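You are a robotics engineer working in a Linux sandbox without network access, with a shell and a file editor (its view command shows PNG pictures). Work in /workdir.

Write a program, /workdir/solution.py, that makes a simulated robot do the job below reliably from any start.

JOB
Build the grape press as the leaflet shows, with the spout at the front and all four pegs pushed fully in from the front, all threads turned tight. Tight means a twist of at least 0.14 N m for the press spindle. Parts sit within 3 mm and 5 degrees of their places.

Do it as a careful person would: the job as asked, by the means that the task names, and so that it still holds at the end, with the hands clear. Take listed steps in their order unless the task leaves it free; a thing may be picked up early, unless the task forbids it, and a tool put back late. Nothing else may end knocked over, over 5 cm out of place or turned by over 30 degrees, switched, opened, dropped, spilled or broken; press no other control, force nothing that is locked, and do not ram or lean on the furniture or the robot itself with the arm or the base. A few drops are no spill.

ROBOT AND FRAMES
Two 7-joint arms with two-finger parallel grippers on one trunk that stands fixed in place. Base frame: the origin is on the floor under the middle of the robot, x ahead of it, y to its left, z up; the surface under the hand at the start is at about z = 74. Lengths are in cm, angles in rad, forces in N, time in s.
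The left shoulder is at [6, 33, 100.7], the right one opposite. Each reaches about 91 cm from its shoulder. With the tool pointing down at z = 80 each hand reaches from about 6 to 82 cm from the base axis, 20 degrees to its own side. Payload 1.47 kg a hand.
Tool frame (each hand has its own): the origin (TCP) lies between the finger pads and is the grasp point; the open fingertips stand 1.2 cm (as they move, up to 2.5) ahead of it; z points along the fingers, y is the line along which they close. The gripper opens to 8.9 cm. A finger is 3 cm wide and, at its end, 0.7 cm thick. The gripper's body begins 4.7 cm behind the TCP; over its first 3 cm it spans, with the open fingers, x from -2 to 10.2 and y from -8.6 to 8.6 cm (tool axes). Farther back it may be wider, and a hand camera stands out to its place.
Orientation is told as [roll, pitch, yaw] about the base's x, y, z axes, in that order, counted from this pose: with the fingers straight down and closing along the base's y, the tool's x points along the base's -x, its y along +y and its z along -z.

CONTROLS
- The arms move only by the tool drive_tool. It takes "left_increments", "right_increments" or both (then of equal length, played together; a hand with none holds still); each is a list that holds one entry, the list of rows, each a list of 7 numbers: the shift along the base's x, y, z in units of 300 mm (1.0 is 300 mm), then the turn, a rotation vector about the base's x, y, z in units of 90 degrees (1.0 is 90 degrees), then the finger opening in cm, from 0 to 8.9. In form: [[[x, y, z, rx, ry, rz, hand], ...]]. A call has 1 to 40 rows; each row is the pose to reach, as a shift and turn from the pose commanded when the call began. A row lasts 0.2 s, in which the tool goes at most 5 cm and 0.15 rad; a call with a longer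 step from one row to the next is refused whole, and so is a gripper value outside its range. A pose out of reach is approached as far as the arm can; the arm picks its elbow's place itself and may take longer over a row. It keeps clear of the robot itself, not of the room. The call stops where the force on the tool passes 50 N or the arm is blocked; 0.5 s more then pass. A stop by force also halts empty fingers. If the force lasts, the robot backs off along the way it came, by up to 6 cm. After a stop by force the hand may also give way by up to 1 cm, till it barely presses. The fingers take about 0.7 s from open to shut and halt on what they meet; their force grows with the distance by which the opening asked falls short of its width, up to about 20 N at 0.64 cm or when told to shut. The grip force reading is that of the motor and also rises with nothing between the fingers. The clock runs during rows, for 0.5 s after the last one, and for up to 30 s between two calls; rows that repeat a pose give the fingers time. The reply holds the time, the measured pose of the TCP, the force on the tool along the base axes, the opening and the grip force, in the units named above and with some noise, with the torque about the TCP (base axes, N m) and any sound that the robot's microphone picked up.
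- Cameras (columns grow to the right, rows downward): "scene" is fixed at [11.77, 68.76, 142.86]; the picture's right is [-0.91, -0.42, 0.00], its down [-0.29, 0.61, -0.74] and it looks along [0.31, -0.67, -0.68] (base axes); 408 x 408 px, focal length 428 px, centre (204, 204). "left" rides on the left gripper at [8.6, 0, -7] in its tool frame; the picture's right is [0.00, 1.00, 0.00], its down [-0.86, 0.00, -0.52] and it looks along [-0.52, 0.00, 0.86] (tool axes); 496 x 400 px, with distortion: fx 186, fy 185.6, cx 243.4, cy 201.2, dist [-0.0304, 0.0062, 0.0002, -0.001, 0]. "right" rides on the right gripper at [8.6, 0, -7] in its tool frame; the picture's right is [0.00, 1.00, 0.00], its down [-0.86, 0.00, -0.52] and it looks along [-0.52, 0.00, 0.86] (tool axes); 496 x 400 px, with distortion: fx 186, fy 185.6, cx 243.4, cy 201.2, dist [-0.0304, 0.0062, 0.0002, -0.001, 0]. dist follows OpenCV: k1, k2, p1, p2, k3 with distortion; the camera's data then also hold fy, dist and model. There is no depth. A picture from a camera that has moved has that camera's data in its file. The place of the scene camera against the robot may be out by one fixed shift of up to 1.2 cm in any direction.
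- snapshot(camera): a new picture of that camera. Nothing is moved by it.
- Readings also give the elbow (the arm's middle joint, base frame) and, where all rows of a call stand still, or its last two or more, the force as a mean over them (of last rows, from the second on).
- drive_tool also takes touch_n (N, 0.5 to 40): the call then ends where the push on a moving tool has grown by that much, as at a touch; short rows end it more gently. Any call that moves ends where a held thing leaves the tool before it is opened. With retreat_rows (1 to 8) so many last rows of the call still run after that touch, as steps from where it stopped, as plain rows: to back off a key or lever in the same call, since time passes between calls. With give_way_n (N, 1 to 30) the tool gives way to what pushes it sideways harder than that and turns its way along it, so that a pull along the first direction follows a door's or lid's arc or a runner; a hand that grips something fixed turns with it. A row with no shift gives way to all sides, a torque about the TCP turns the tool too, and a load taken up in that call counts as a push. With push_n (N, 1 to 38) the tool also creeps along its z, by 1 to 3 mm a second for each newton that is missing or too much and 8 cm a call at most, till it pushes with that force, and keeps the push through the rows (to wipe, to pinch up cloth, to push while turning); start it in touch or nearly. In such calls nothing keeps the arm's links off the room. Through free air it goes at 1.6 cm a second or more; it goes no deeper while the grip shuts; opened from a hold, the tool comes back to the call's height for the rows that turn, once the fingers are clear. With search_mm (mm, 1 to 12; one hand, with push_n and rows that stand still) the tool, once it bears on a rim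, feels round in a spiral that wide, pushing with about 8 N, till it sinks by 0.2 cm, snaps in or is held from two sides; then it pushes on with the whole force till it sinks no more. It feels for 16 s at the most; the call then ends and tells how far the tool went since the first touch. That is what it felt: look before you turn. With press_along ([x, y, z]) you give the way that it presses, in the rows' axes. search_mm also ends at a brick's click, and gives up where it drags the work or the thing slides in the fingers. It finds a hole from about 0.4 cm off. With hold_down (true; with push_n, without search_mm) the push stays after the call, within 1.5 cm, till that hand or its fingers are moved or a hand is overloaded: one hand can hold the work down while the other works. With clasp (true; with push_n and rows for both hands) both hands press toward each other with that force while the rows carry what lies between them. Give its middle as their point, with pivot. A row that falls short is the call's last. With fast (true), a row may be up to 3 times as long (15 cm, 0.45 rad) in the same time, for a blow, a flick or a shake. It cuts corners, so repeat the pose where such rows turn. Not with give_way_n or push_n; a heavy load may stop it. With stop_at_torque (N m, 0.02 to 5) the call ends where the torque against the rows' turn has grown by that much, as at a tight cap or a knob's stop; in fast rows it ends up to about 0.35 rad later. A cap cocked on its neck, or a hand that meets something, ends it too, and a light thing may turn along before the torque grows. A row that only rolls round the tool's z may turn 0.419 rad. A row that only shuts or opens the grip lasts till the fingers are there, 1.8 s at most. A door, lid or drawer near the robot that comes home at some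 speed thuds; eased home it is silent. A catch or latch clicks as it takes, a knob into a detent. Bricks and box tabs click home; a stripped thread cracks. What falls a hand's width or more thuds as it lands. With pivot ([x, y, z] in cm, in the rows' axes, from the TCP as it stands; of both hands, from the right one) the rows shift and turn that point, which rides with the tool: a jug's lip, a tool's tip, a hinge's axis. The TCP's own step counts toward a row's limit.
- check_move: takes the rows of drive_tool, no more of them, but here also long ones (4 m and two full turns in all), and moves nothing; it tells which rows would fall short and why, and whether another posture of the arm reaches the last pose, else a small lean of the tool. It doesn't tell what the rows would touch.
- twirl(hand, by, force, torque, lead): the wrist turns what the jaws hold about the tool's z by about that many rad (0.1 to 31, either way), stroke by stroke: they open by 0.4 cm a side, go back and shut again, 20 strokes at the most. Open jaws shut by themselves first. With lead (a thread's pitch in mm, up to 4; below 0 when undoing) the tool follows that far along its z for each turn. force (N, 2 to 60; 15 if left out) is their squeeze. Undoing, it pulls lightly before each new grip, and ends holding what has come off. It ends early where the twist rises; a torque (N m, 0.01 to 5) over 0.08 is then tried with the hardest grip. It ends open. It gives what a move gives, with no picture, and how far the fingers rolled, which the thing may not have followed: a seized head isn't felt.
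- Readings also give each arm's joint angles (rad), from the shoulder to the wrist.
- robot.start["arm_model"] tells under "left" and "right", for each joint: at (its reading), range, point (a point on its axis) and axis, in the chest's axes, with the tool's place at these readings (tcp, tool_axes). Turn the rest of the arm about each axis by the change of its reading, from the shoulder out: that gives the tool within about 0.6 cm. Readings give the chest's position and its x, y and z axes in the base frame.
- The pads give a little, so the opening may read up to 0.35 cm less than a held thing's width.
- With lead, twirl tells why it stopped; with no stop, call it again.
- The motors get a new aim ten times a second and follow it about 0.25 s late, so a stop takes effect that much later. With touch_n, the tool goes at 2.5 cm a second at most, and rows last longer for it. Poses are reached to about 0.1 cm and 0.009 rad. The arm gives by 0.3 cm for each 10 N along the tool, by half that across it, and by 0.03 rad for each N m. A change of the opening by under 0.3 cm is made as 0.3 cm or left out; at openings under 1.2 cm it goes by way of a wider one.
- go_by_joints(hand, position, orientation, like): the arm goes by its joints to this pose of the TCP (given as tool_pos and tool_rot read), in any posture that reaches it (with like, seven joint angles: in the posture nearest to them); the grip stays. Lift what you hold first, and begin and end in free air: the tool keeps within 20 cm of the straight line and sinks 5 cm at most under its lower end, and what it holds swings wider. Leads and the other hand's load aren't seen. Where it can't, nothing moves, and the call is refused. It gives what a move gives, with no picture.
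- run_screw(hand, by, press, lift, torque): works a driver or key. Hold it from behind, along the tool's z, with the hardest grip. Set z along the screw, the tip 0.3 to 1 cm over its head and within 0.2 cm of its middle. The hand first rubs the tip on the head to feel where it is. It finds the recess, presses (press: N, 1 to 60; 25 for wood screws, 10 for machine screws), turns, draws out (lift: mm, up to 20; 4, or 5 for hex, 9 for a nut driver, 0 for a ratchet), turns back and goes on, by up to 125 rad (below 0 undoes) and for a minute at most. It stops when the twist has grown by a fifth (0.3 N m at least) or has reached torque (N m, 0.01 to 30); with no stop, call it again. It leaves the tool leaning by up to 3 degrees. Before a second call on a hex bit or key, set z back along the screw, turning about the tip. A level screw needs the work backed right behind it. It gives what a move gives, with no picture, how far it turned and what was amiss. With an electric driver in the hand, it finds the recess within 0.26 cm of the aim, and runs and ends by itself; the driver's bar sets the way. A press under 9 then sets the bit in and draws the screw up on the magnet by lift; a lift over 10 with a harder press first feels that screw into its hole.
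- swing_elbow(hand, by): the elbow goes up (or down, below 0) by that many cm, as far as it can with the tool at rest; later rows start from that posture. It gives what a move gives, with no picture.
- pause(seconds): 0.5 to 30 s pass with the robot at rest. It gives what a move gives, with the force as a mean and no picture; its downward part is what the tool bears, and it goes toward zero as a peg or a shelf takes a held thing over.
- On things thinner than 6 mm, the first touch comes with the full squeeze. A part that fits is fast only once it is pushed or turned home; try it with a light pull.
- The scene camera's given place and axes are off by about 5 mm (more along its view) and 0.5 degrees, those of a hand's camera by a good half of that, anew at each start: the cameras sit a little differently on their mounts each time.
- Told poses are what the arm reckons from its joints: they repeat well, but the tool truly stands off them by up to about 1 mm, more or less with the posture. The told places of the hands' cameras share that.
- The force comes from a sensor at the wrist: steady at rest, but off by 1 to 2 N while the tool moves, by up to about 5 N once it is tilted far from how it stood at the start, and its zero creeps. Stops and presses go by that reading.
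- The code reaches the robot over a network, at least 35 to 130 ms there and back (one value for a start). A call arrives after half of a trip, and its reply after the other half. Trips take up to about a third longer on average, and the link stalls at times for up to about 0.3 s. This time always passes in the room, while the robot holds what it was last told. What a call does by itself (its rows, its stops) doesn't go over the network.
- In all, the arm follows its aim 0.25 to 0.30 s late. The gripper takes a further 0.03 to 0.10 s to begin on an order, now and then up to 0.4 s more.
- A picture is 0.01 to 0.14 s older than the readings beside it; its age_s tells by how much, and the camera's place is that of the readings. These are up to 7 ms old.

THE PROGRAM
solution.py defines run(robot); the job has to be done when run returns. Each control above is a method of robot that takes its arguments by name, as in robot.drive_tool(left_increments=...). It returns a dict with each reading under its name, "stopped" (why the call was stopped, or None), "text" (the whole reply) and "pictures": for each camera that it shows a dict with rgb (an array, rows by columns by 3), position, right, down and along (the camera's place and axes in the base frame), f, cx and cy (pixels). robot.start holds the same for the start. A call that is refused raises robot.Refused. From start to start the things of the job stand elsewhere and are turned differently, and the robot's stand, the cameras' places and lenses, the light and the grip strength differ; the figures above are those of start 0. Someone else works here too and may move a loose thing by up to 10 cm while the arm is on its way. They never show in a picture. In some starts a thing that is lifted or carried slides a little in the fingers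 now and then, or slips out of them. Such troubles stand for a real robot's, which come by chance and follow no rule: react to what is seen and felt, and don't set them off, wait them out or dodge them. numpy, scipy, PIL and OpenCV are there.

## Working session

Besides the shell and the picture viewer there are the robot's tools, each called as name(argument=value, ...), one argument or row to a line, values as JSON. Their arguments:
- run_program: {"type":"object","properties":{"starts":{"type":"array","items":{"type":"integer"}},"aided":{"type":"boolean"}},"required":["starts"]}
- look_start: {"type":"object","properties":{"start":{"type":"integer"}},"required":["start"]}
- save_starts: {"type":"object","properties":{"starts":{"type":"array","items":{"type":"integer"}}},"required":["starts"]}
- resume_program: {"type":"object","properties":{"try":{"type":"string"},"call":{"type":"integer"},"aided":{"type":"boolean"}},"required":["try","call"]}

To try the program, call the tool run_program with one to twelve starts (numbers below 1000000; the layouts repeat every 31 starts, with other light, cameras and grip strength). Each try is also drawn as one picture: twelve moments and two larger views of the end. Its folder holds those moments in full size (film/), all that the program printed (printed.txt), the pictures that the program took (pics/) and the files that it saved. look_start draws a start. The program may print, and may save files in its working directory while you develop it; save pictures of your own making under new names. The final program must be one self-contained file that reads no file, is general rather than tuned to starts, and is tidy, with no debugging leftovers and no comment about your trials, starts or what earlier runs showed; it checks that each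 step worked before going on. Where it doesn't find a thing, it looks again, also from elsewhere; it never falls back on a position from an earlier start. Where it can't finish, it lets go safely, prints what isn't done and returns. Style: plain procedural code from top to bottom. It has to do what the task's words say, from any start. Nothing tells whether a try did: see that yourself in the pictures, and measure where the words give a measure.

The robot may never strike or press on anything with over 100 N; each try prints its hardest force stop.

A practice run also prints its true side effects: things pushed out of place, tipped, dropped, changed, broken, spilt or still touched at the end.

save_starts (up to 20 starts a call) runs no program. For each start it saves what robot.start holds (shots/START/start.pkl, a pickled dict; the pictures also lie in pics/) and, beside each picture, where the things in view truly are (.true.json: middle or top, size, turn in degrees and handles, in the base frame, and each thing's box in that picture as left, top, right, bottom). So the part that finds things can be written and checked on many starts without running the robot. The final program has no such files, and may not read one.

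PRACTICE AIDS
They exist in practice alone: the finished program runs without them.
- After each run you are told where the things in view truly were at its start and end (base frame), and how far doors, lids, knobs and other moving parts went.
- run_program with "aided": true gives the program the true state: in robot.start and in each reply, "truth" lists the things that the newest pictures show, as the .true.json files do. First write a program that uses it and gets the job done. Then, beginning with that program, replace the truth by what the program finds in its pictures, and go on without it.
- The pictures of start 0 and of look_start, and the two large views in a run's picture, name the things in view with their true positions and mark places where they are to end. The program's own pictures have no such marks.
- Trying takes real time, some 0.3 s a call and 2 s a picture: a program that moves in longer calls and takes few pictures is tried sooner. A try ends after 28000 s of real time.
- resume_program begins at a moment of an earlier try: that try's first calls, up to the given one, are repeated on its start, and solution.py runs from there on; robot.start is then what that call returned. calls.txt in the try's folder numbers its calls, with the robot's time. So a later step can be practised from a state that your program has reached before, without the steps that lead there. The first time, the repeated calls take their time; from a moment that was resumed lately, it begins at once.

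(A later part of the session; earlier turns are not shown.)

```bash
cd /workdir/dev; cat s2_see.py
```

```text
# ---------------------------------------------------------------- pictures

# Colours relative to the table top, as (yellowness, redness, brightness): the mean and the spread of each shade.
SHADES = (("table", (0, 0, 0.03), (0.022, 0.014, 0.16)), ("table", (0.02, 0, -0.4), (0.03, 0.018, 0.25)),
          ("table", (0.09, 0.015, -1.0), (0.06, 0.03, 0.3)),
          ("maple", (0.19, -0.03, 0.13), (0.05, 0.016, 0.15)), ("maple", (0.22, -0.015, -0.4), (0.08, 0.022, 0.3)),
          ("oak", (0.39, 0.055, -0.27), (0.08, 0.024, 0.15)), ("oak", (0.44, 0.06, -0.8), (0.1, 0.035, 0.3)),
          ("walnut", (0.2, 0.13, -0.95), (0.11, 0.04, 0.35)), ("walnut", (0.1, 0.075, -0.6), (0.06, 0.03, 0.25)),
          ("red", (-0.01, 0.7, -1.1), (0.06, 0.2, 0.35)), ("red", (-0.03, 0.28, -0.55), (0.05, 0.1, 0.25)),
          ("paper", (-0.11, -0.022, 0.43), (0.028, 0.018, 0.12)), ("steel", (-0.09, -0.01, -0.1), (0.028, 0.02, 0.22)),
          ("clay", (0.2, 0.38, -0.58), (0.07, 0.03, 0.18)), ("clay", (0.42, 0.34, -0.8), (0.14, 0.06, 0.25)),
          ("floor", (0.38, 0.22, -0.15), (0.12, 0.06, 0.25)), ("green", (0.3, -0.65, -0.35), (0.14, 0.2, 0.35)),
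          ("dark", (-0.1, 0.02, -1.3), (0.15, 0.1, 0.5)))
COLOURS = tuple(dict.fromkeys(name for name, _, _ in SHADES))
PALETTE = {kind: {piece.colour for piece in shape} - {None} for kind, shape in SHAPES.items()}
PALETTE.update({"plate": {"maple"}, "block": {"walnut", "steel"}})


def camera_on(hand, picture):
    """The pose, in the tool's frame, of the hand's camera that took this picture."""
    pose = shift(picture["position"])
    pose[:3, :3] = Rotation.from_matrix([picture["right"], picture["down"], picture["along"]]).as_matrix().T
    return inv(tool(hand)) @ pose


def camera(view):
    """The camera's axes (as rows) and place, with what has been learnt of how it sits on its mount."""
    mount = state.mounts[view.hand]
    return Rotation.from_rotvec(mount[3:]).as_matrix() @ view.axes, view.place + mount[:3] @ view.axes


def project(view, points):
    """Pixels of the points, and the points in the camera's frame."""
    axes, place = camera(view)
    local = (points - place) @ axes.T
    x, y = np.moveaxis(local[..., :2] / local[..., 2:].clip(0.5), -1, 0)
    k1, k2, p1, p2, k3 = view.lens
    r2 = (x * x + y * y).clip(None, 4)
    gain = 1 + r2 * (k1 + r2 * (k2 + r2 * k3))
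    bent = [x * gain + 2 * p1 * x * y + p2 * (r2 + 2 * x * x), y * gain + p1 * (r2 + 2 * y * y) + 2 * p2 * x * y]
    return np.stack(bent, axis=-1) * view.focal + view.centre, local


def pixel_index(view, points):
    """For each point its pixel in the flattened picture; 0, which is never free, where it isn't in view."""
    pixels, local = project(view, points)
    height, width = view.free.shape
    column, row = np.moveaxis(np.rint(pixels).astype(np.int32), -1, 0)
    index = (row * width + column) * ((local[..., 2] > 2) & (column >= 0) & (column < width) & (row >= 0) & (row < height))
    return index * view.free.ravel()[index]


def silhouette(view, shape, pose):
    mask = np.zeros(view.free.shape, np.uint8)
    for piece in shape:
        pixels, local = project(view, apply(pose, skin([piece], 1.5)))
        if (local[:, 2] > 2).all():
            cv2.fillConvexPoly(mask, cv2.convexHull(np.rint(pixels).astype(np.int32)), 1)
    return mask > 0


def read_view(hand, picture):
    rgb = picture["rgb"][:int(picture["cy"] + 0.7 * picture["fy"])].astype(np.float32)  # the rest shows the hand
    red, green, blue = cv2.split(np.log(cv2.GaussianBlur(rgb, (0, 0), 0.7) + 8))
    pose = tool(hand) @ state.cameras[hand]
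    view = SimpleNamespace(
        hand=hand, place=pose[:3, 3], axes=pose[:3, :3].T, lens=np.array(picture["dist"], float),
        focal=np.array([picture["f"], picture["fy"]]), centre=np.array([picture["cx"], picture["cy"]]),
        contrast=cv2.GaussianBlur(cv2.cvtColor(rgb / 255, cv2.COLOR_RGB2Lab) * np.float32([1, 1.5, 1.5]), (0, 0), 0.6),
        tint=cv2.merge([green - blue, red - green - 0.55 * (green - blue), green]), free=np.zeros(green.shape, bool))
    view.free[4:-4, 4:-4] = True
    opening = state.reply[hand + "_grip_width"]
    fingers = finger_shape(opening)
    pads = silhouette(view, [piece for piece in fingers if piece.centre[2] > fingertip(opening) - 3], tool(hand))
    links = silhouette(view, grown(fingers + [box((0, 0, fingertip(opening) - 6), (2.4, opening + 11, 2), "black")], 0.3),
                       tool(hand))
    black = red < np.median(red[pads]) + 0.6
    view.free &= ~ndimage.binary_dilation(pads | links & black, iterations=4)
    return view


def snapshot(hand):
    return read_view(hand, state.robot.snapshot(camera=hand)["pictures"][hand])


def table_tint(views):
    """The commonest colour that these pictures show on the middle of the table."""
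    spots = np.array([(x, y, TABLE) for x in range(32, 66) for y in range(-55, 55)])
    indices = [pixel_index(view, spots) for view in views]
    seen = np.vstack([view.tint.reshape(-1, 3)[index[index > 0]] for view, index in zip(views, indices)])
    tint = np.median(seen, axis=0)
    for _ in range(8):
        tint = np.average(seen, axis=0, weights=np.exp(-(((seen - tint) / (0.06, 0.04, 0.3)) ** 2).sum(axis=1)))
    return tint


def colours(view):
    """For each colour, how likely each pixel of the flattened picture is to show it."""
    if not hasattr(view, "colours"):
        tint = (view.tint.reshape(-1, 3) - state.tints[view.hand]).astype(np.float32)
        odds = {name: np.zeros(len(tint), np.float32) for name in COLOURS}
        for name, mean, spread in SHADES:
            odds[name] += (1 + (((tint - np.float32(mean)) / np.float32(spread)) ** 2).sum(axis=1) / 6) ** -4.5 \
                / np.prod(spread)
        total = sum(odds.values())
        view.colours, view.tint = {name: (value / total).astype(np.float16) for name, value in odds.items()}, None
    return view.colours


# ---------------------------------------------------------------- fitting shapes to the edges in pictures

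def outline(shape, eye, step):
    """Points on a shape's edges and on its outline as seen from the eye, their directions, and each one's line."""
    lines = []
    for piece in (piece for piece in shape if piece.edged):
        along = [np.linspace(-1, 1, max(2, int(2 * h / step))) * max(0.3, 1 - 0.25 / max(h, 0.01)) for h in piece.half]
        if piece.slant is not None:
            lines.append((piece, np.outer(max(along, key=len), piece.slant), piece.slant * piece.half / norm(piece.half)))
            continue
        if piece.axis is None:
            for a, s, t in product(range(3), BOTH, BOTH):
                if piece.half[a] > 0.2:
                    lines.append((piece, np.outer(along[a], SAME[a, :3]) + s * SAME[(a + 1) % 3, :3]
                                  + t * SAME[(a + 2) % 3, :3], SAME[a, :3]))
            continue
        axis, u, v = (SAME[(piece.axis + k) % 3, :3] for k in range(3))
        radius, to_eye = piece.half @ u, eye - piece.centre
        angles = np.linspace(0, 2 * np.pi, max(12, int(6.3 * radius / step)), endpoint=False)[:, None]
        ring, tangent = np.cos(angles) * u + np.sin(angles) * v, np.cos(angles) * v - np.sin(angles) * u
        lines += [(piece, ring + s * axis, tangent) for s in (BOTH if piece.half @ axis else (1,))]
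        if piece.colour and np.hypot(to_eye @ u, to_eye @ v) > radius:
            for s in BOTH:
                angle = np.arctan2(to_eye @ v, to_eye @ u) + s * np.arccos(radius / np.hypot(to_eye @ u, to_eye @ v))
                lines.append((piece, np.outer(along[piece.axis], axis) + np.cos(angle) * u + np.sin(angle) * v, axis))
    return (np.vstack([piece.centre + piece.half * unit for piece, unit, _ in lines]),
            np.vstack([np.broadcast_to(direction, unit.shape) for _, unit, direction in lines]),
            np.concatenate([np.full(len(unit), k) for k, (_, unit, _) in enumerate(lines)]))


def hidden(thing, eye, points):
    """Which of the points the thing hides from the eye."""
    eye = (eye - thing.pose[:3, 3]) @ thing.pose[:3, :3]
    rays = (points - thing.pose[:3, 3]) @ thing.pose[:3, :3] - eye + 1e-9
    covered = np.zeros(len(points), bool)
    for piece in thing.shape:
        if piece.colour is None:
            continue
        half, start = piece.half - 0.04, eye - piece.centre
        a, b = (-half - start) / rays, (half - start) / rays
        enter, leave = np.minimum(a, b).max(axis=1), np.maximum(a, b).min(axis=1)
        if piece.axis is not None:
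            across = np.arange(3) != piece.axis
            square, mixed = (rays[:, across] ** 2).sum(axis=1), rays[:, across] @ start[across]
            root = np.sqrt((mixed ** 2 - square * (start[across] @ start[across] - half[piece.axis - 1] ** 2)).clip(0))
            enter, leave = np.maximum(enter, (-mixed - root) / square), np.minimum(leave, (-mixed + root) / square)
            ends = start[across] + np.stack([enter, leave.clip(None, 1)])[..., None] * rays[:, across]
            enter[(norm(ends, axis=2) < piece.bore + 0.04).all(axis=0)] = 1
        covered |= (enter < leave) & (enter < 1) & (leave > 0)
    return covered


def in_sight(view, thing, points):
    """Which of these points on the thing the picture shows, given all that is known to be in the way."""
    eye = camera(view)[1]
    shown = pixel_index(view, points) > 0
    shown[shown] = ~hidden(thing, eye, points[shown])
    to_thing = middle(thing) - eye
    for other in obstacles(thing):
        to_other = middle(other) - eye
        apart = norm(np.cross(to_other, to_thing)) / norm(to_thing)
        if shown.any() and apart < SIZE[other.kind] + SIZE[thing.kind]:
            shown[shown] = ~hidden(other, eye, points[shown])
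    return shown


def visible_edges(view, thing):
    """The edge points, in the thing's frame, that the picture should show on their own, and their normals in it."""
    eye = apply(inv(thing.pose), camera(view)[1])[0]
    points, directions, lines = outline(thing.shape, eye, max(0.3, norm(middle(thing) - camera(view)[1]) / 60))
    shown = in_sight(view, thing, apply(thing.pose, points))
    points, directions, lines = points[shown], directions[shown], lines[shown]
    pixels, local = project(view, apply(thing.pose, points))
    tangents = project(view, apply(thing.pose, points + 0.05 * directions))[0] - pixels
    lengths = norm(tangents, axis=1)
    normals = tangents[:, ::-1] * (-1, 1) / lengths[:, None].clip(1e-9)
    usable = lengths > 0.015 * view.focal[0] / local[:, 2]
    i, j = cKDTree(pixels).query_pairs(6, output_type="ndarray").T
    gap = np.abs(((pixels[i] - pixels[j]) * normals[i]).sum(axis=1))
    crowded = (lines[i] != lines[j]) & (np.abs((normals[i] * normals[j]).sum(axis=1)) > 0.9) & (gap > 0.02) & (gap < 2.5)
    usable[i[crowded]] = usable[j[crowded]] = False
    return points[usable], normals[usable]


def find_edges(view, pixels, normals, reach):
    """How far along each normal the picture has an edge, and how strong that is (0 to 1)."""
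    steps = np.arange(-reach - 1, reach + 1.01, 0.5)
    profile = 0
    for aside in (-1.2, 0, 1.2):
        spots = (pixels + aside * normals[:, ::-1] * (1, -1))[:, None] + steps[:, None] * normals[:, None]
        profile = profile + cv2.remap(view.contrast, spots.astype(np.float32), None, cv2.INTER_LINEAR,
                                      borderMode=cv2.BORDER_REPLICATE) / 3
    slope, steps = norm(profile[:, 2:] - profile[:, :-2], axis=2), steps[2:-2]
    before, here, after = slope[:, :-2], slope[:, 1:-1], slope[:, 2:]
    merit = np.where((here >= before) & (here > after), here.clip(None, 15) * np.exp(-(steps / reach) ** 2), 0)
    best = np.arange(len(pixels)), merit.argmax(axis=1)
    bend = (before[best] - 2 * here[best] + after[best]).clip(None, -1e-6)
    strength = np.where(merit[best] > 0, ((here[best] - 1.5) / 5).clip(0, 1), 0)
    return np.where(strength > 0, steps[best[1]] + 0.25 * (before[best] - after[best]) / bend, 0), strength


def leeway(travel, degrees, axes=np.eye(3), pivot=np.zeros(3)):
    """The stiffness of a belief that a pose is right within so many cm along and degrees about the axes.

    The pivot, given from the thing's middle, is the point that this holds for.
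    """
    motion = np.kron(np.eye(2), axes.T)
    motion[:3, 3:] = axes.T @ np.cross(np.eye(3), pivot).T
    spread = np.concatenate([np.broadcast_to(travel, 3), np.radians(np.broadcast_to(degrees, 3))])
    return motion.T @ np.diag(spread ** -2.0) @ motion


ON_TABLE = leeway((2, 2, 0.005), (0.02, 0.02, 15))
ANYHOW = leeway(1.5, 12)
SEATED = leeway(0.4, 3)
MOUNT = leeway(0.3, 0.4)


def fit(things, views, beliefs, reaches, calibrate=False):
    """Moves the things till their edges lie on those in the pictures; with calibrate, the cameras' mounts too."""
    size = 6 * len(things) + 12
    moved = np.zeros(size)
    moved[-12:] = np.concatenate([state.mounts[hand] for hand in HANDS]) * calibrate
    stiffness = np.zeros((size, size))
    for k, belief in enumerate(list(beliefs) + [MOUNT] * 2):
        stiffness[6 * k:6 * k + 6, 6 * k:6 * k + 6] = belief
    for step, reach in enumerate(reaches):
        if step % 2 == 0:
            edges = [(k, view, *visible_edges(view, thing)) for k, thing in enumerate(things) for view in views
                     if norm(middle(thing) - view.place) < 70 and np.dot(middle(thing) - view.place, view.axes[2]) > 0]
        slopes, offsets, weights = [np.zeros((0, size))], [[]], [[]]
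        for k, view, points, normals in edges:
            if len(points) == 0:
                continue
            world = apply(things[k].pose, points)
            pixels, local = project(view, world)
            offset, strength = find_edges(view, pixels, normals, reach)
            pull = np.c_[normals, -(normals * local[:, :2]).sum(axis=1) / local[:, 2]] * view.focal[0] / local[:, 2:]
            push = pull @ camera(view)[0]
            slope = np.zeros((len(points), size))
            slope[:, 6 * k:6 * k + 6] = np.c_[push, np.cross(world - middle(things[k]), push)]
            if calibrate:
                column = size - 12 + 6 * HANDS.index(view.hand)
                slope[:, column:column + 6] = np.c_[-pull, np.cross(local, pull)]
            slopes.append(slope)
            offsets.append(offset)
            weights.append(strength * min(0.5, 40 / len(points)) * 1.2 / (1 + (14 / local[:, 2]) ** 2))
        slopes, offsets, weights = np.vstack(slopes), np.concatenate(offsets), np.concatenate(weights)
        change = np.zeros(size)
        for scale in (1.0, 0.6, 0.4, 0.3, 0.25):
            weighted = slopes.T * (weights / (1 + ((offsets - slopes @ change) / (scale * reach)) ** 2))
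            change = np.linalg.solve(weighted @ slopes + stiffness, weighted @ offsets - stiffness @ moved)
        moved += change
        for k, thing in enumerate(things):
            centre, spin = middle(thing), np.eye(4)
            spin[:3, :3] = Rotation.from_rotvec(change[6 * k + 3:6 * k + 6]).as_matrix()
            thing.pose = shift(centre + change[6 * k:6 * k + 3]) @ spin @ shift(-centre) @ thing.pose
        if calibrate:
            state.mounts = dict(zip(HANDS, moved[-12:].reshape(2, 6).copy()))


def likeness(thing, views):
    """How well the pictures show the thing where it is thought to be, by its edges and its colours (0 to 1)."""
    surfaces = [skin([piece], 0.7) for piece in thing.shape if piece.colour]
    pieces = np.concatenate([np.full(len(points), k) for k, points in enumerate(surfaces)])
    surface = apply(thing.pose, np.vstack(surfaces))
    edges, matching, seen = [np.zeros(4)], np.full(len(surfaces), 2.0), np.full(len(surfaces), 4.0)
    for view in views:
        points, normals = visible_edges(view, thing)
        if len(points):
            pixels, local = project(view, apply(thing.pose, points))
            offset, strength = find_edges(view, pixels, normals, 3 + 2 * (local[:, 2].min() < 15))
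            edges.append(strength * np.exp(-(offset / np.maximum(1.2, 0.14 * view.focal[0] / local[:, 2])) ** 2))
            shown = in_sight(view, thing, surface)
            index = pixel_index(view, surface[shown])
            np.add.at(matching, pieces[shown], sum(colours(view)[name][index] for name in PALETTE[thing.kind]))
            np.add.at(seen, pieces[shown], 1)
    return np.concatenate(edges).mean() * np.exp(0.5 * np.average(np.log(matching / seen), weights=np.sqrt(seen)))
```

```bash
cd /workdir/dev; cat s3_find.py
```

```text
# ---------------------------------------------------------------- finding the things on the table

INVENTORY = ("base", "beam", "post holder", "peg holder", "pan", "basket", "leaflet", "plate", "post", "post", "spindle",
             "peg", "peg", "peg", "peg", "block")
PLAUSIBLE, LIKELY, CONVINCING = 0.2, 0.27, 0.35
LEAFLET_FOOT = [box((0.4, 0, 1.2), (1.2, 42.0, 1.4), "paper")]
GRID = tuple(((FAR_CORNER - CORNER - 10 * Z) / CELL).astype(int))


def cell_centres(cells):
    return (np.stack(np.unravel_index(cells, GRID), axis=-1) + 0.5) * CELL + CORNER


def table_top(views):
    """The outline of the table that the robot stands at."""
    spots = cell_centres(np.arange(0, np.prod(GRID), GRID[2])) - CELL / 2 * Z
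    indices = [pixel_index(view, spots) for view in views]
    votes = sum(np.where(index > 0, colours(view)["table"][index] - np.float32(0.5), 0) for view, index in zip(views, indices))
    spots, bare = spots.reshape(*GRID[:2], 3), ndimage.binary_opening(votes.reshape(GRID[:2]) > 0.3, iterations=2)
    band = bare & (np.abs(spots[..., 0] - 58) < 26)
    stretches = ndimage.label(band.any(axis=0))[0]
    central = band & np.isin(stretches, stretches[np.abs(spots[0, :, 1]) < 45])
    patches = ndimage.label(bare)[0]
    return cv2.convexHull(spots[np.isin(patches, patches[central]), :2].astype(np.float32))


def over_table(spots):
    """How far these spots are inside the table's outline."""
    corners = state.table[:, 0]
    sides = np.roll(corners, -1, axis=0) - corners
    inward = sides[:, ::-1] * (-1, 1) / norm(sides, axis=1)[:, None]
    return (spots[..., :2] @ inward.T - (corners * inward).sum(axis=1)).min(axis=-1)


def carve(views):
    """The cells of space over the table through which it isn't seen, and where each picture shows them."""
    columns = np.arange(0, np.prod(GRID), GRID[2])
    kept = []
    for cells in np.array_split(columns[over_table(cell_centres(columns)) > -3, None] + np.arange(GRID[2]), 40):
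        cells = cells.ravel()
        centres, votes = cell_centres(cells), np.zeros(len(cells), np.float32)
        for view in views:
            index = pixel_index(view, centres)
            votes += np.where(index > 0, colours(view)["table"][index] - np.float32(0.3), 0)
            keep = votes < 1.5
            cells, centres, votes = cells[keep], centres[keep], votes[keep]
        indices = np.array([cells] + [pixel_index(view, centres) for view in views], np.int32)
        kept.append(indices[:, (indices[1:] > 0).sum(axis=0) > 1])
    kept = np.hstack(kept)
    return SimpleNamespace(cells=kept[0], indices=kept[1:], views=views,
                           spoken_for=[np.zeros(view.free.size, np.uint16) for view in views])


def speak_for(space, thing):
    """Marks the thing's own colours in its outline as explained, so that they don't count for another thing."""
    for view, marks in zip(space.views, space.spoken_for):
        mask = silhouette(view, grown(thing.shape, 0.3), thing.pose).ravel()
        for name in {"leaflet": COLOURS[1:], "beam": ("oak", "walnut", "green")}.get(thing.kind, PALETTE[thing.kind]):
            marks[mask] |= 1 << COLOURS.index(name)


def evidence(space, palette):
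    """For each cell, from -1 to 1, how well the pictures agree that it is filled with these colours."""
    total = np.zeros(len(space.cells), np.float32)
    for view, index, marks in zip(space.views, space.indices, space.spoken_for):
        vote = np.zeros(view.free.size, np.float32)
        for name, share in colours(view).items():
            if name in palette:
                vote += share * (marks & 1 << COLOURS.index(name) == 0)
            else:
                vote -= share * np.float32(1.0 if name in ("table", "paper", "floor") else 0.3)
        if "paper" in palette:
            vote = cv2.morphologyEx(vote.reshape(view.free.shape), cv2.MORPH_CLOSE, np.ones((41, 41))).ravel()
        vote[0] = 0
        total += vote[index]
    volume = np.full(np.prod(GRID), -0.8, np.float32)
    volume[space.cells] = total / ((space.indices > 0).sum(axis=0) + 1)
    return volume


def stances(kind, anyhow):
    """The turns in which a thing is looked for: as it rests on the table or, with anyhow, also leaning."""
    if not anyhow:
        widest = {"basket": 0, "plate": 0, "block": 0, "leaflet": 30, "pan": 180, "spindle": 180, "peg": 180}.get(kind, 90)
        return [turn(Z, yaw) @ rest for rest in RESTS[kind] for yaw in range(-widest, widest + 1, 5)]
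    rolls = (0,) if kind in ROUND else range(0, 360 if kind == "pan" else 180, 45)
    return [turn(Z, yaw) @ turn(Y, lean) @ turn(Z, roll) for lean in range(0, 91 if kind == "post" else 181, 10)
            for yaw in np.linspace(0, 360, 1 + int(35 * np.sin(np.radians(lean))), endpoint=False) for roll in rolls]


def proposals(kind, volume, anyhow, count):
    """The poses in which the thing's shape best fills the cells of its colours, with none of them round it."""
    shape = LEAFLET_FOOT if kind == "leaflet" else SHAPES[kind]
    centre = shape[0].centre if kind == "leaflet" else CENTRE[kind]
    rng = np.random.default_rng(0)
    core = [rng.permutation(skin([piece], 0.4)) for piece in grown(shape, -0.3)]
    shares = np.sqrt([len(points) for points in core])
    core = rng.permutation(np.vstack([points[:int(100 * share / shares.sum())] for points, share in zip(core, shares)]))
    halo = rng.permutation(skin(grown(shape, 1.2), 0.7))[:80]
    strides = np.array([GRID[1] * GRID[2], GRID[2], 1])
    filled = np.flatnonzero(volume > 0.1)
    spots = cell_centres(filled)
    filled = filled[(over_table(spots) > 0) & (np.hypot(spots[:, 0] - 6, np.abs(spots[:, 1]) - 33) < 83)]
    filled = filled if len(filled) < 20000 or not anyhow else rng.choice(filled, 20000, replace=False)
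    found, turns = [], stances(kind, anyhow)
    for stance in turns:
        inner, outer = (np.rint((points - centre) @ stance[:3, :3].T / CELL).astype(int) for points in (core, halo))
        outer = outer[(outer[:, 2] <= inner[:, 2].max()) & (outer[:, 2] >= inner[:, 2].min())]
        level = apply(stance, centre)[0, 2]
        cells = filled if anyhow else filled[filled % GRID[2] == int(level / CELL)]
        for used, keep in ((8, 300), (100, 6 + 200 // len(turns))):
            scores = volume.take(cells[:, None] + inner[:used] @ strides, mode="clip").mean(axis=1) \
                - 0.6 * volume.take(cells[:, None] + outer[:used] @ strides, mode="clip").clip(0).mean(axis=1)
            best = np.argsort(-scores)[:keep]
            cells, scores = cells[best], scores[best]
        for score, place in zip(scores, cell_centres(cells)):
            place = place if anyhow else np.array([*place[:2], TABLE + level])
            found.append((score, shift(place - apply(stance, centre)[0]) @ stance))
    chosen = []
    for score, pose in sorted(found, key=lambda item: -item[0]):
        if score > -0.2 and len(chosen) < count and not any(near(kind, pose, other, 1.2, 15) for other in chosen):
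            chosen.append(pose)
    return chosen


def offset(kind, pose, other):
    """How far, in cm and in degrees, a thing in this pose is from looking like one in the other."""
    if kind in ROUND:
        angle = np.arccos(np.clip(pose[:3, 2] @ other[:3, 2], -1, 1))
    else:
        angle = min(norm(turn_between(pose @ alike, other)) for alike in ALIKE[kind])
    return norm(apply(pose - other, CENTRE[kind])), np.degrees(angle)


def near(kind, pose, other, travel, degrees):
    distance, angle = offset(kind, pose, other)
    return distance < travel and angle < degrees


def at_rest(thing):
    """The nearest pose in which the thing rests on the table."""
    options = []
    for rest, alike in product(RESTS[thing.kind], ALIKE[thing.kind]):
        spin = thing.pose @ alike @ inv(rest)
        stance = turn(Z, np.degrees(np.arctan2(spin[1, 0] - spin[0, 1], spin[0, 0] + spin[1, 1]))) @ rest
        options.append(shift((*(middle(thing) - apply(stance, CENTRE[thing.kind])[0])[:2], TABLE)) @ stance)
    return min(options, key=lambda pose: offset(thing.kind, thing.pose, pose)[1])


def best_views(thing, views, count=8):
    """The nearest pictures that show most of the thing."""
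    points = apply(thing.pose, skin(thing.shape, 2.0))
    worth = [(pixel_index(view, points) > 0).mean() ** 2 / norm(view.place - middle(thing)) for view in views]
    return [views[k] for k in np.argsort(worth)[::-1][:count] if worth[k] > 0]


def tried_out(kind, pose, belief, views):
    """A thing fitted to the pictures from this first guess, with the merit that it has there."""
    thing = new_thing(kind, pose)
    thing.belief, views = belief, best_views(thing, views)
    fit([thing], views, [belief], (6, 5, 4, 3, 2.5, 2.5))
    points = apply(thing.pose, skin(thing.shape, 1.0))
    buried = -np.min([points[:, 2] - TABLE] + [distance_to(t.shape, apply(inv(t.pose), points))
                                               for t in obstacles() if belief is not SEATED], axis=0)
    thing.merit = likeness(thing, views) * (buried < 0.3).mean() * (0.92 if belief is ANYHOW else 1) \
        - 0.2 * max(0, buried.max() - 0.7)
    return thing


def search(kind, space):
    """The likeliest thing of this kind among what isn't accounted for; None if there is no likely one."""
    volume = evidence(space, PALETTE[kind])
    guesses = [(pose, ON_TABLE) for pose in proposals(kind, volume, False, 10)]
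    if kind == "pan":  # one wall of the spout is easily taken for the other
        guesses += [(pose @ turn(Z, yaw), ON_TABLE) for pose, _ in guesses[:1] for yaw in (-20, -10, 10, 20)]
    if kind == "leaflet":  # all the space that it hides looks like paper
        guesses += [(shift(-ahead * X) @ pose, ON_TABLE) for pose, _ in guesses[:4] for ahead in (1.5, 3, 4.5, 6)]
    for holder in state.things:
        if (kind, holder.kind) == ("peg", "peg holder"):
            slots = [holder.pose @ alike @ shift((-2.75, y, 2.4)) @ LYING for alike in ALIKE[holder.kind] for y in PEG_SLOTS]
            guesses += [(pose, SEATED) for pose in slots]
    former = [(thing.pose, SEATED) for thing in state.lost if thing.kind == kind]
    found = [tried_out(kind, pose, belief, space.views) for pose, belief in guesses + former
             if not any(t.kind == kind and near(kind, t.pose, pose, 3 if belief is SEATED else 1, 181) for t in state.things)]
    if kind in PARTS and (kind in ("post", "spindle") or former or all(t.merit < CONVINCING for t in found)):
        leaning = [tried_out(kind, pose, ANYHOW, space.views) for pose in proposals(kind, volume, True, 6)]
        found += leaning + [tried_out(kind, at_rest(t), ON_TABLE, space.views) for t in leaning
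                            if near(kind, t.pose, at_rest(t), 0.8, 10)]
    return max((t for t in found if t.merit > (PLAUSIBLE if t.belief is SEATED else LIKELY)), key=lambda t: t.merit, default=None)


def missing():
    """The kinds of the things whose places aren't known, as often as one is missing."""
    kinds = list(INVENTORY)
    for thing in state.things:
        kinds.remove(thing.kind)
    return kinds


def forget(thing):
    """Gives up on the thing's place, so that it will be looked for anew."""
    state.things = [t for t in state.things if t is not thing]
    state.lost, state.stale = [t for t in state.lost[-3:] if t is not thing] + [thing], True


def find_clutter(space):
    """The dishes and jugs on the table, placed by their near sides, which the pictures show best."""
    found = []
    for kind in ("dish", "jug"):
        solid = (evidence(space, PALETTE[kind]) > 0.2).reshape(GRID)[..., int(3.2 / CELL)]
        patches, count = ndimage.label(ndimage.binary_opening(solid, iterations=2))
        for patch in range(1, count + 1):
            spots = (np.argwhere(patches == patch) + 0.5) * CELL + CORNER[:2]
            if len(spots) * CELL ** 2 > 30:
                away = spots.mean(axis=0) - (45, 0)
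                away /= norm(away)
                depth = (spots - spots.mean(axis=0)) @ away
                centre = spots.mean(axis=0) + away * (depth.min() + SHAPES[kind][0].half[0] - 0.5)
                found.append(new_thing(kind, shift((*centre, TABLE))))
    return found


def calibrate(views):
    fit(state.things, views, [t.belief for t in state.things], (6, 5, 4, 3, 3, 2.5, 2.5), calibrate=True)


def get_bearings(views):
    """Learns the light and the table from these pictures, and from the base how the cameras sit on their mounts."""
    state.things, state.clutter, state.mounts = [], [], {hand: np.zeros(6) for hand in HANDS}
    state.tints = {hand: table_tint([view for view in views if view.hand == hand]) for hand in HANDS}
    state.table = table_top(views)
    guesses = proposals("base", evidence(carve(views), PALETTE["base"]), False, 10)
    state.things = sorted((tried_out("base", pose, ON_TABLE, views) for pose in guesses), key=lambda t: t.merit)[-1:]
    calibrate(views)


def take_stock(views):
    """Checks the known things against these pictures of the whole table, and looks for the others."""
    if state.doubtful:  # one thing may have been taken for another
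        state.things = [thing for thing in state.things if thing.fitted]
    first = state.doubtful and not any(thing.kind in PARTS for thing in state.things)
    if first:
        get_bearings(views)
    space = carve(views)
    for thing in [t for t in state.things if not t.fitted]:
        state.things = [t for t in state.things if t is not thing]
        again = tried_out(thing.kind, thing.pose, thing.belief, views)
        if again.merit > max(CONVINCING, 0.75 * min(thing.merit, 0.6)):
            thing.pose = again.pose
            state.things.append(thing)
        else:
            forget(thing)
    for thing in state.things:
        speak_for(space, thing)
    for kind in missing():
        thing = search(kind, space)
        if thing:
            state.things.append(thing)
            speak_for(space, thing)
        if first and kind in ("basket", "spindle"):
            calibrate(views)
    if first:
        state.clutter = find_clutter(space)
        for thing in state.things:
            thing.merit = likeness(thing, best_views(thing, views))
    state.doubtful = bool(missing())
```

```bash
cd /workdir/dev; cat s4_plan.py
```

```text
# ---------------------------------------------------------------- planning how to take and place a part

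GAP, TIGHT_GAP = 1.6, 0.9  # how much wider than a part the fingers open, where there is room and where there is little
STANDOFF = 7.0  # how far back the hand halts to look at a part
LIFTS = [4 * Z] + [apply(turn(Z, yaw), np.array([aside, 0, up]))[0] for aside, up in ((2, 4), (4, 3), (5, 1.2))
                   for yaw in range(0, 360, 30)]
HOVER = 2.5  # how far short of touching a part halts before it is put in
PEG_OUT = 2.2  # how far a peg is left sticking out before it is pushed home
DOWN = turn(Y, 180)


def grips(frame, width, tilts=(0,), depths=(0,), cost=0.0):
    """Ways to grip a part at a frame of its own, along whose z the fingers point and along whose y they close."""
    return [SimpleNamespace(pose=frame @ turn(Y, tilt) @ turn(Z, flip) @ shift((depth - fingertip(width)) * Z),
                            width=width, openings=(width + GAP, width + TIGHT_GAP), cost=cost + max(depths) - depth)
            for tilt, flip, depth in product(tilts, (0, 180), depths)]


def unhindered(kind, candidates):
    """The grips in which only the pads touch the part."""
    surface = skin(SHAPES[kind], 0.5)
    return [grip for grip in candidates if distance_to(HAND_BODY, apply(inv(grip.pose), surface)).min() > 0.7
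            and distance_to(SHAPES[kind], apply(grip.pose, hand_points(grip.width + 0.6)[0])).min() > 0.2]


WALL = DOWN @ turn(Z, 90)
HUB_GRIPS = grips(shift(7.6 * Z) @ WALL, 3.2)
GRIPS = {
    "pan": [grip for angle in (0, 68.5, -68.5, 112, -112) for grip in grips(
        turn(Z, angle) @ shift((6.17, 0, 0.75)) @ turn(Y, 8.5) @ WALL, 0.5, cost=abs(angle) / 200)],
    "basket": grips(shift((4.7, 0, 5.5)) @ WALL, 1.07) + grips(shift((4.7, 0, 5.5)) @ WALL, 1.07, (-20, 20), cost=1.5),
    "plate": grips(shift(1.6 * Z) @ DOWN, 3.15) + grips(shift(2.0 * Z) @ DOWN, 3.15, (20,), cost=1.5),
    "block": grips(shift(0.5 * Z) @ DOWN, 4.2) + grips(shift(0.9 * Z) @ DOWN, 4.2, (20,), cost=1.5),
    "post": unhindered("post", [grip for z in (0, 2.2, 4.4) for spin, width in ((0, 3.6), (90, 3.2)) for grip in grips(
        shift(z * Z) @ turn(Z, spin), width, range(15, 181, 15), (1.0, 0.6, 0.2), z / 15)]),
    "peg": [grip for z in (-1.3, -1.7, -2.1) for grip in grips(shift(z * Z), 1.8, (45, 60, 75, 90), (0.7, 0.4), -1.3 - z)],
    "beam": unhindered("beam", [grip for y in (0, 2.5, 5) for grip in grips(
        shift((0, y, 1.8)) @ WALL, 4.8, (-30, -15, 0, 15, 30), (1.0, 0.2), y / 4)]),
    "spindle": HUB_GRIPS + unhindered("spindle", [
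        grip for z in (4.7, 5.4) for spin in (0, 8, -8, 16, -16, 30, -30, 90) for grip in grips(
            shift(z * Z) @ turn(Z, spin), 2.05, (75, 90, 105, 120, 135), (0.8, 0.55, 0.35), 1.0)]),
}
LAST_RESORTS = {
    "post": unhindered("post", [grip for spin, width in ((0, 2.55), (90, 1.5)) for grip in grips(
        shift(8.3 * Z) @ turn(Z, spin), width, range(45, 136, 15), (1.0, 0.6), 1.0)]),
    "peg": [grip for z, width in ((-1.0, 1.8), (2.0, 1.0), (3.5, 1.0), (5.0, 1.0)) for grip in grips(
        shift(z * Z), width, range(30, 151, 15), (0.4, 0.2), 1.0)],
}
PUSHES = [SimpleNamespace(pose=shift(-2 * Z) @ turn(Y, tilt) @ shift((1.5, 0, -fingertip(0))) @ turn(Z, flip),
                          openings=(0, 0), cost=abs(tilt - 40) / 40) for tilt in (25, 40, 55, 70) for flip in (0, 180)]
TWINS = {**ALIKE, **{kind: [turn(Z, angle) for angle in range(0, 360, 15)] for kind in ROUND}}


def goal_at(pose, depth=0.0, way=-Z):
    """A place for a part: on the table, or so deep in a seat that it enters along this way."""
    return SimpleNamespace(pose=pose, depth=depth, way=way, snug=depth > 0)


def sits_at(thing, goal):
    """Whether the part is in this seat; a peg may be more or less far in, and the spindle turned any way."""
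    along = (middle(thing) - middle(new_thing(thing.kind, goal.pose))) @ goal.way
    along = np.clip(along, -1.2, PEG_OUT) * (thing.kind == "peg")
    distance, angle = offset(thing.kind, thing.pose, shift(along * goal.way) @ goal.pose)
    if thing.kind in ("peg", "spindle"):
        return distance < 0.6 and thing.pose[:3, 2] @ goal.pose[:3, 2] > np.cos(np.radians(7))
    return distance < 0.45 and angle < 3.5


def off_centre(thing):
    return norm((thing.pose - fitted("base")[0].pose)[:2, 3])


def hand_room(chains, openings, things):
    """The room to spare round the open hand on its way along each chain of three tool poses."""
    spare = np.full(len(chains), 1.0)
    for opening in set(openings):
        points, pads = hand_points(opening)
        for share, end in ((0, 0), *product((0.35, 1), (0, 2))):
            clear = (spare > 0) & (openings == opening)
            poses = (1 - share) * chains[clear, 1] + share * chains[clear, end]
            spare[clear] = np.minimum(spare[clear], room(apply(poses, points), pads, things) + share * 0.2)
    return spare


def workable(options, hands, things):
    """For each option and hand that can follow its chain of tool poses clear of the things, a costed copy."""
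    options = [option for option in options if option.chain[1][2, 2] < 0.1]
    if not options:
        return []
    state.idle = state.parked
    chains = np.array([option.chain for option in options])
    wide, narrow = np.transpose([option.grip.openings for option in options])
    nearby = [t for t in things if norm(chains[:, 1, :3, 3] - middle(t), axis=1).min() < SIZE[t.kind] + 28]
    spare = hand_room(chains, wide, nearby)
    tight = spare <= 0
    openings = np.where(tight, narrow, wide)
    spare[tight] = hand_room(chains[tight], openings[tight], nearby).clip(None, 0.1)
    found = []
    for hand in hands:
        wrists = chains[:, 1, :3, 3] - 25 * chains[:, 1, :3, 2]
        chosen = np.flatnonzero((spare > 0) & (norm(wrists - state.arms[hand].points[1], axis=1) < 73))
        if len(chosen):
            for k, joints, cost in zip(chosen, *postures(hand, chains[chosen], things)):
                cost += 1.5 * (1 - spare[k]) ** 2 + (1 + chains[k, 1, 2, 2]) ** 2 + 0.7 * tight[k]
                cost += 2 * sum(np.abs((pose - chains[k, 1]) * (6, 6, 6, 1)).max() < 1 for pose in state.shunned)
                if np.isfinite(cost):
                    found.append(SimpleNamespace(**vars(options[k]), hand=hand, joints=joints, opening=openings[k], cost=cost))
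    return found


def leans_on(other, thing):
    return not other.fitted and not near(other.kind, other.pose, at_rest(other), 0.6, 6) \
        and distance_to(thing.shape, apply(inv(thing.pose) @ other.pose, skin(other.shape, 0.5))).min() < 0.4


def ways_to_take(thing, things, candidates=None):
    """The ways in which a hand can come to the part, grip it and lift it."""
    if any(other.kind in ("post", "spindle") and middle(other)[2] > middle(thing)[2] and leans_on(other, thing)
           for other in things):
        return []
    lift = next((lift for lift in LIFTS if not in_the_way(
        thing, [shift(share * lift) @ thing.pose for share in (0.4, 0.7, 1.0, 1.3)], things)), None)
    choices = [(candidates or GRIPS[thing.kind], (0,))]
    if thing.kind == "post":  # the fingers roll a post square as they shut
        choices.append((GRIPS["post"], (-12, 12)))
    for chosen, rolls in choices + [(LAST_RESORTS.get(thing.kind, []), (0,))]:
        options = []
        for grip, twin, roll in product(chosen, TWINS[thing.kind], rolls):
            pose = thing.pose @ twin @ turn(Z, roll) @ grip.pose
            if lift is not None and abs(pose[2, 1]) < 0.7:
                options.append(SimpleNamespace(grip=grip, twin=twin @ turn(Z, roll),
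                                               chain=[pose @ shift(-STANDOFF * Z), pose, shift(lift) @ pose]))
        takes = workable(options, HANDS, things)
        if takes:
            break
    return takes


def ways_to_place(kind, takes, goals, things):
    """The ways in which the hands, with the grips of these takes, can put the part in and draw back."""
    options = []
    for grip, twin, goal in product({id(take.grip): take.grip for take in takes}.values(), TWINS[kind], goals):
        pose = goal.pose @ twin @ grip.pose
        options.append(SimpleNamespace(grip=grip, twin=twin, goal=goal, chain=[
            shift(-(goal.depth + HOVER) * goal.way) @ pose, pose, pose @ shift(-STANDOFF * Z)]))
    return workable(options, {take.hand for take in takes}, things)


def ways_to_push(peg, home, back):
    """The ways in which shut fingers can push the peg home, from that far back and with room beyond; the best first."""
    options = []
    for push, twin in product(PUSHES, TWINS["peg"]):
        pose = home @ twin @ push.pose
        start, beyond = (shift(along * home[:3, 2]) @ pose for along in (-back, 0.6))
        options.append(SimpleNamespace(grip=push, home=pose, chain=[start, beyond, start @ shift(-4 * Z)]))
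    return sorted(workable(options, HANDS, obstacles(peg)), key=effort)


def viewpoints(hand, thing, former):
    """Postures in which the hand's camera sees much of the thing, from another side than the former place; the best first."""
    points = apply(thing.pose, np.random.default_rng(0).permutation(skin(thing.shape, 0.5))[:50])
    target = middle(thing)
    tools = np.array([pointing_down(target, yaw, tilt) @ turn(Z, roll) @ shift(-(back + SIZE[thing.kind] / 2) * Z)
                      for yaw, tilt, roll, back in product(range(0, 360, 30), (15, 40), range(0, 360, 90), (12, 20))])
    tools = tools[room(apply(tools, hand_points(0)[0]), hand_points(0)[1], obstacles()) > 1.9]
    joints, costs = postures(hand, tools[:, None], obstacles()) if len(tools) else (np.zeros((0, 1, 7)), [])
    screens = [t for t in obstacles(thing) if norm(middle(t) - target) < SIZE[t.kind] + 8]
    found = []
    for pose, posture, cost in zip(tools, joints[:, 0], costs):
        if cost < 2:
            eye = apply(pose, CAMERA)[0]
            share = 1 - np.any([np.zeros(len(points))] + [hidden(screen, eye, points) for screen in screens], axis=0).mean()
            aside = norm(np.cross(eye - target, former - target)) / norm(eye - target) / norm(former - target)
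            detour = cost + 0.5 * np.abs(posture - measured_joints(hand)).sum()
            found.append((share * (0.2 + aside) / norm(eye - target) / (4 + detour), posture))
    return [posture for _, posture in sorted(found, key=lambda item: -item[0])]


def effort(way):
    """The cost of a way, with that of getting there from the arm's present posture."""
    return way.cost + way.grip.cost + 0.15 * np.abs(way.joints[0] - measured_joints(way.hand)).sum()


def in_the_way(thing, poses, things):
    """Whether the part, in these poses, would run deeper into one of the things than it seems to be now."""
    surface = skin(thing.shape, 0.8)
    points = np.array([apply(pose, surface) for pose in [thing.pose, *poses]])
    gaps = [distance_to(t.shape, apply(inv(t.pose), points)).min(axis=1) for t in things]
    return any(gap[1:].min() < min(0, gap[0] - 0.05) for gap in gaps)


def plan_transfer(thing, goals, things):
    """The best way to take the part and the way to put it in at one of the goals; None if there is none."""
    goals = [goal for goal in goals if not in_the_way(
        thing, [shift(-back * goal.way) @ goal.pose for back in np.linspace(0, goal.depth + HOVER, 5)],
        [t for t in things if not t.fitted])]
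    takes = ways_to_take(thing, things) if goals else []
    pairs = [(take.cost + place.cost + take.grip.cost + 0.1 * np.abs(take.joints[2] - place.joints[0]).sum(), take, place)
             for place in ways_to_place(thing.kind, takes, goals, things) for take in takes
             if take.hand == place.hand and take.grip is place.grip]
    for _ in range(16):
        if not pairs:
            break
        cost, take, place = min(pairs, key=lambda pair: pair[0])
        load = SimpleNamespace(thing=thing, pose=inv(take.grip.pose))
        if not route(take.hand, state.rest[take.hand], take.joints[0], take.opening, None, things + [thing]):
            pairs = [pair for pair in pairs if pair[1] is not take]
        elif not route(take.hand, take.joints[2], place.joints[0], take.grip.width, load, things):
            pairs = [pair for pair in pairs if pair[1] is not take or pair[2] is not place]
        else:
            return SimpleNamespace(thing=thing, take=take, place=place, goals=goals, cost=cost)
    return None


def free_spots(thing):
    """Spots on the table with room round them for the part, the best first."""
    spots = np.array([(x, y, TABLE + 2) for x in range(30, 72, 3) for y in range(-60, 61, 3)])
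    spare = np.min([distance_to(t.shape, apply(inv(t.pose), spots)) for t in obstacles(thing)] + [over_table(spots) + 2], axis=0)
    spare -= SIZE[thing.kind]
    ahead = apply(inv(fitted("base")[0].pose), spots)
    usable = (spare > 1) & ((ahead[:, 0] > 0) | (np.abs(ahead[:, 1]) > POST_Y + SIZE[thing.kind] + 5))
    worth = spare.clip(None, 7) - 0.08 * norm(spots - middle(thing), axis=1) - 0.1 * np.abs(spots[:, 0] - 50)
    chosen = []
    for spot in spots[usable][np.argsort(-worth[usable])]:
        if all(norm(spot - other) > 10 for other in chosen):
            chosen.append(spot)
    return chosen


def resting_places(thing):
    """For each of a few free spots, the poses in which the part can be put down there."""
    rest = at_rest(thing)
    rest = shift((*-apply(rest, CENTRE[thing.kind])[0, :2], 0)) @ rest
    yaws = (0,) if thing.kind in ("basket", "plate", "block") else range(0, 360, 45)
    return [[shift((*spot[:2], 0)) @ turn(Z, yaw) @ rest for yaw in yaws] for spot in free_spots(thing)[:10]]


def plan_aside(thing, goals=()):
    """A plan to put the part down on a free spot; with goals, such that it can be taken on to one of them."""
    things = obstacles(thing)
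    if not ways_to_take(thing, things):
        return None
    for poses in resting_places(thing):
        poses = [pose for pose in poses if not goals or plan_transfer(new_thing(thing.kind, pose), goals, things)]
        plan = plan_transfer(thing, [goal_at(pose) for pose in poses], things)
        if plan:
            return plan
    return None


def plan_step(parts, goals):
    """A plan to put one of the parts in or, failing that, one that makes way for it or gives a better hold on it."""
    plans = [plan for plan in (plan_transfer(part, goals, obstacles(part)) for part in parts) if plan]
    if plans:
        return min(plans, key=lambda plan: plan.cost)
    for part in parts:
        sites = np.array([middle(part)] + [goal.pose[:3, 3] for goal in goals])
        for other in obstacles(part):
            if other.kind in PARTS and not other.fitted and distance_to(other.shape, apply(inv(other.pose), sites)).min() < 16:
                plan = plan_transfer(part, goals, obstacles(part, other)) and plan_aside(other)
                if plan:
                    return plan
    return next(filter(None, (plan_aside(part, goals) for part in parts)), None)


def fitted(kind):
    return [thing for thing in state.things if thing.kind == kind and thing.fitted]


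def loose(kind):
    return [thing for thing in state.things if thing.kind == kind and not thing.fitted]


def places(kind):
    """The places on the press, as far as it is built, where the next part of this kind may go."""
    base = fitted("base")[0].pose

    def centred(host, height, share):
        """The place at this height, moved from the base's axis toward that of the host by a share."""
        axes = [thing.pose[:3, 3] + thing.pose[:3, 2] * (TABLE + height - thing.pose[2, 3]) / thing.pose[2, 2]
                for thing in fitted(host)]
        return shift((*share * (np.mean(axes, axis=0) - base[:3, 3])[:2], height)) @ base

    if kind == "post":
        goals = [goal_at(base @ shift((0, s * POST_Y, 12.2)), 3.5) for s in BOTH]
    elif kind == "peg":
        level = fitted("beam")[0].pose @ shift(1.8 * Z) if fitted("beam") else base @ shift(4.2 * Z)
        level = level @ turn(Z, 180 * (level[0, 0] < 0))
        goals = [goal_at(level @ shift((-2.4 - PEG_OUT, s * POST_Y, 0)) @ LYING, 3.2, level[:3, 0]) for s in BOTH]
    else:
        host, height, share, depth = {"pan": ("base", 6.0, 0, 1.5), "basket": ("pan", 6.4, 0.3, 2.0),
                                      "plate": ("basket", 11.6, 0.5, 2.6), "block": ("plate", 15.0, 0.9, 1.2),
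                                      "beam": ("post", 18.4, 0.7, 3.5), "spindle": ("beam", 20.3, 1, 2.0)}[kind]
        goals = [goal_at(centred(host, height, share), depth)]
    if kind == "spindle":
        goals = [goal_at(goals[0].pose @ turn(Z, yaw), goals[0].depth) for yaw in range(0, 180, 30)]
    return [goal for goal in goals if not any(near(kind, goal.pose, t.pose, 4, 181) for t in fitted(kind))]


def boxed_in(steps):
    """The parts that will be hard to get at when their turn comes, because of the press as it will then stand."""
    things, found = state.things, []
    state.things = [SimpleNamespace(**vars(thing), real=thing) for thing in things]
    for kind in steps:
        parts = loose(kind)
        if not parts:
            break
        if kind in ("post", "beam", "spindle"):
            fixed = [t for t in obstacles() if t.fitted or t.kind not in PARTS]
            found += [part.real for part in parts if not any(take.cost < 2.5 for take in ways_to_take(part, fixed))]
        parts[0].pose, parts[0].fitted = places(kind)[0].pose, True
    state.things = things
    return found
```

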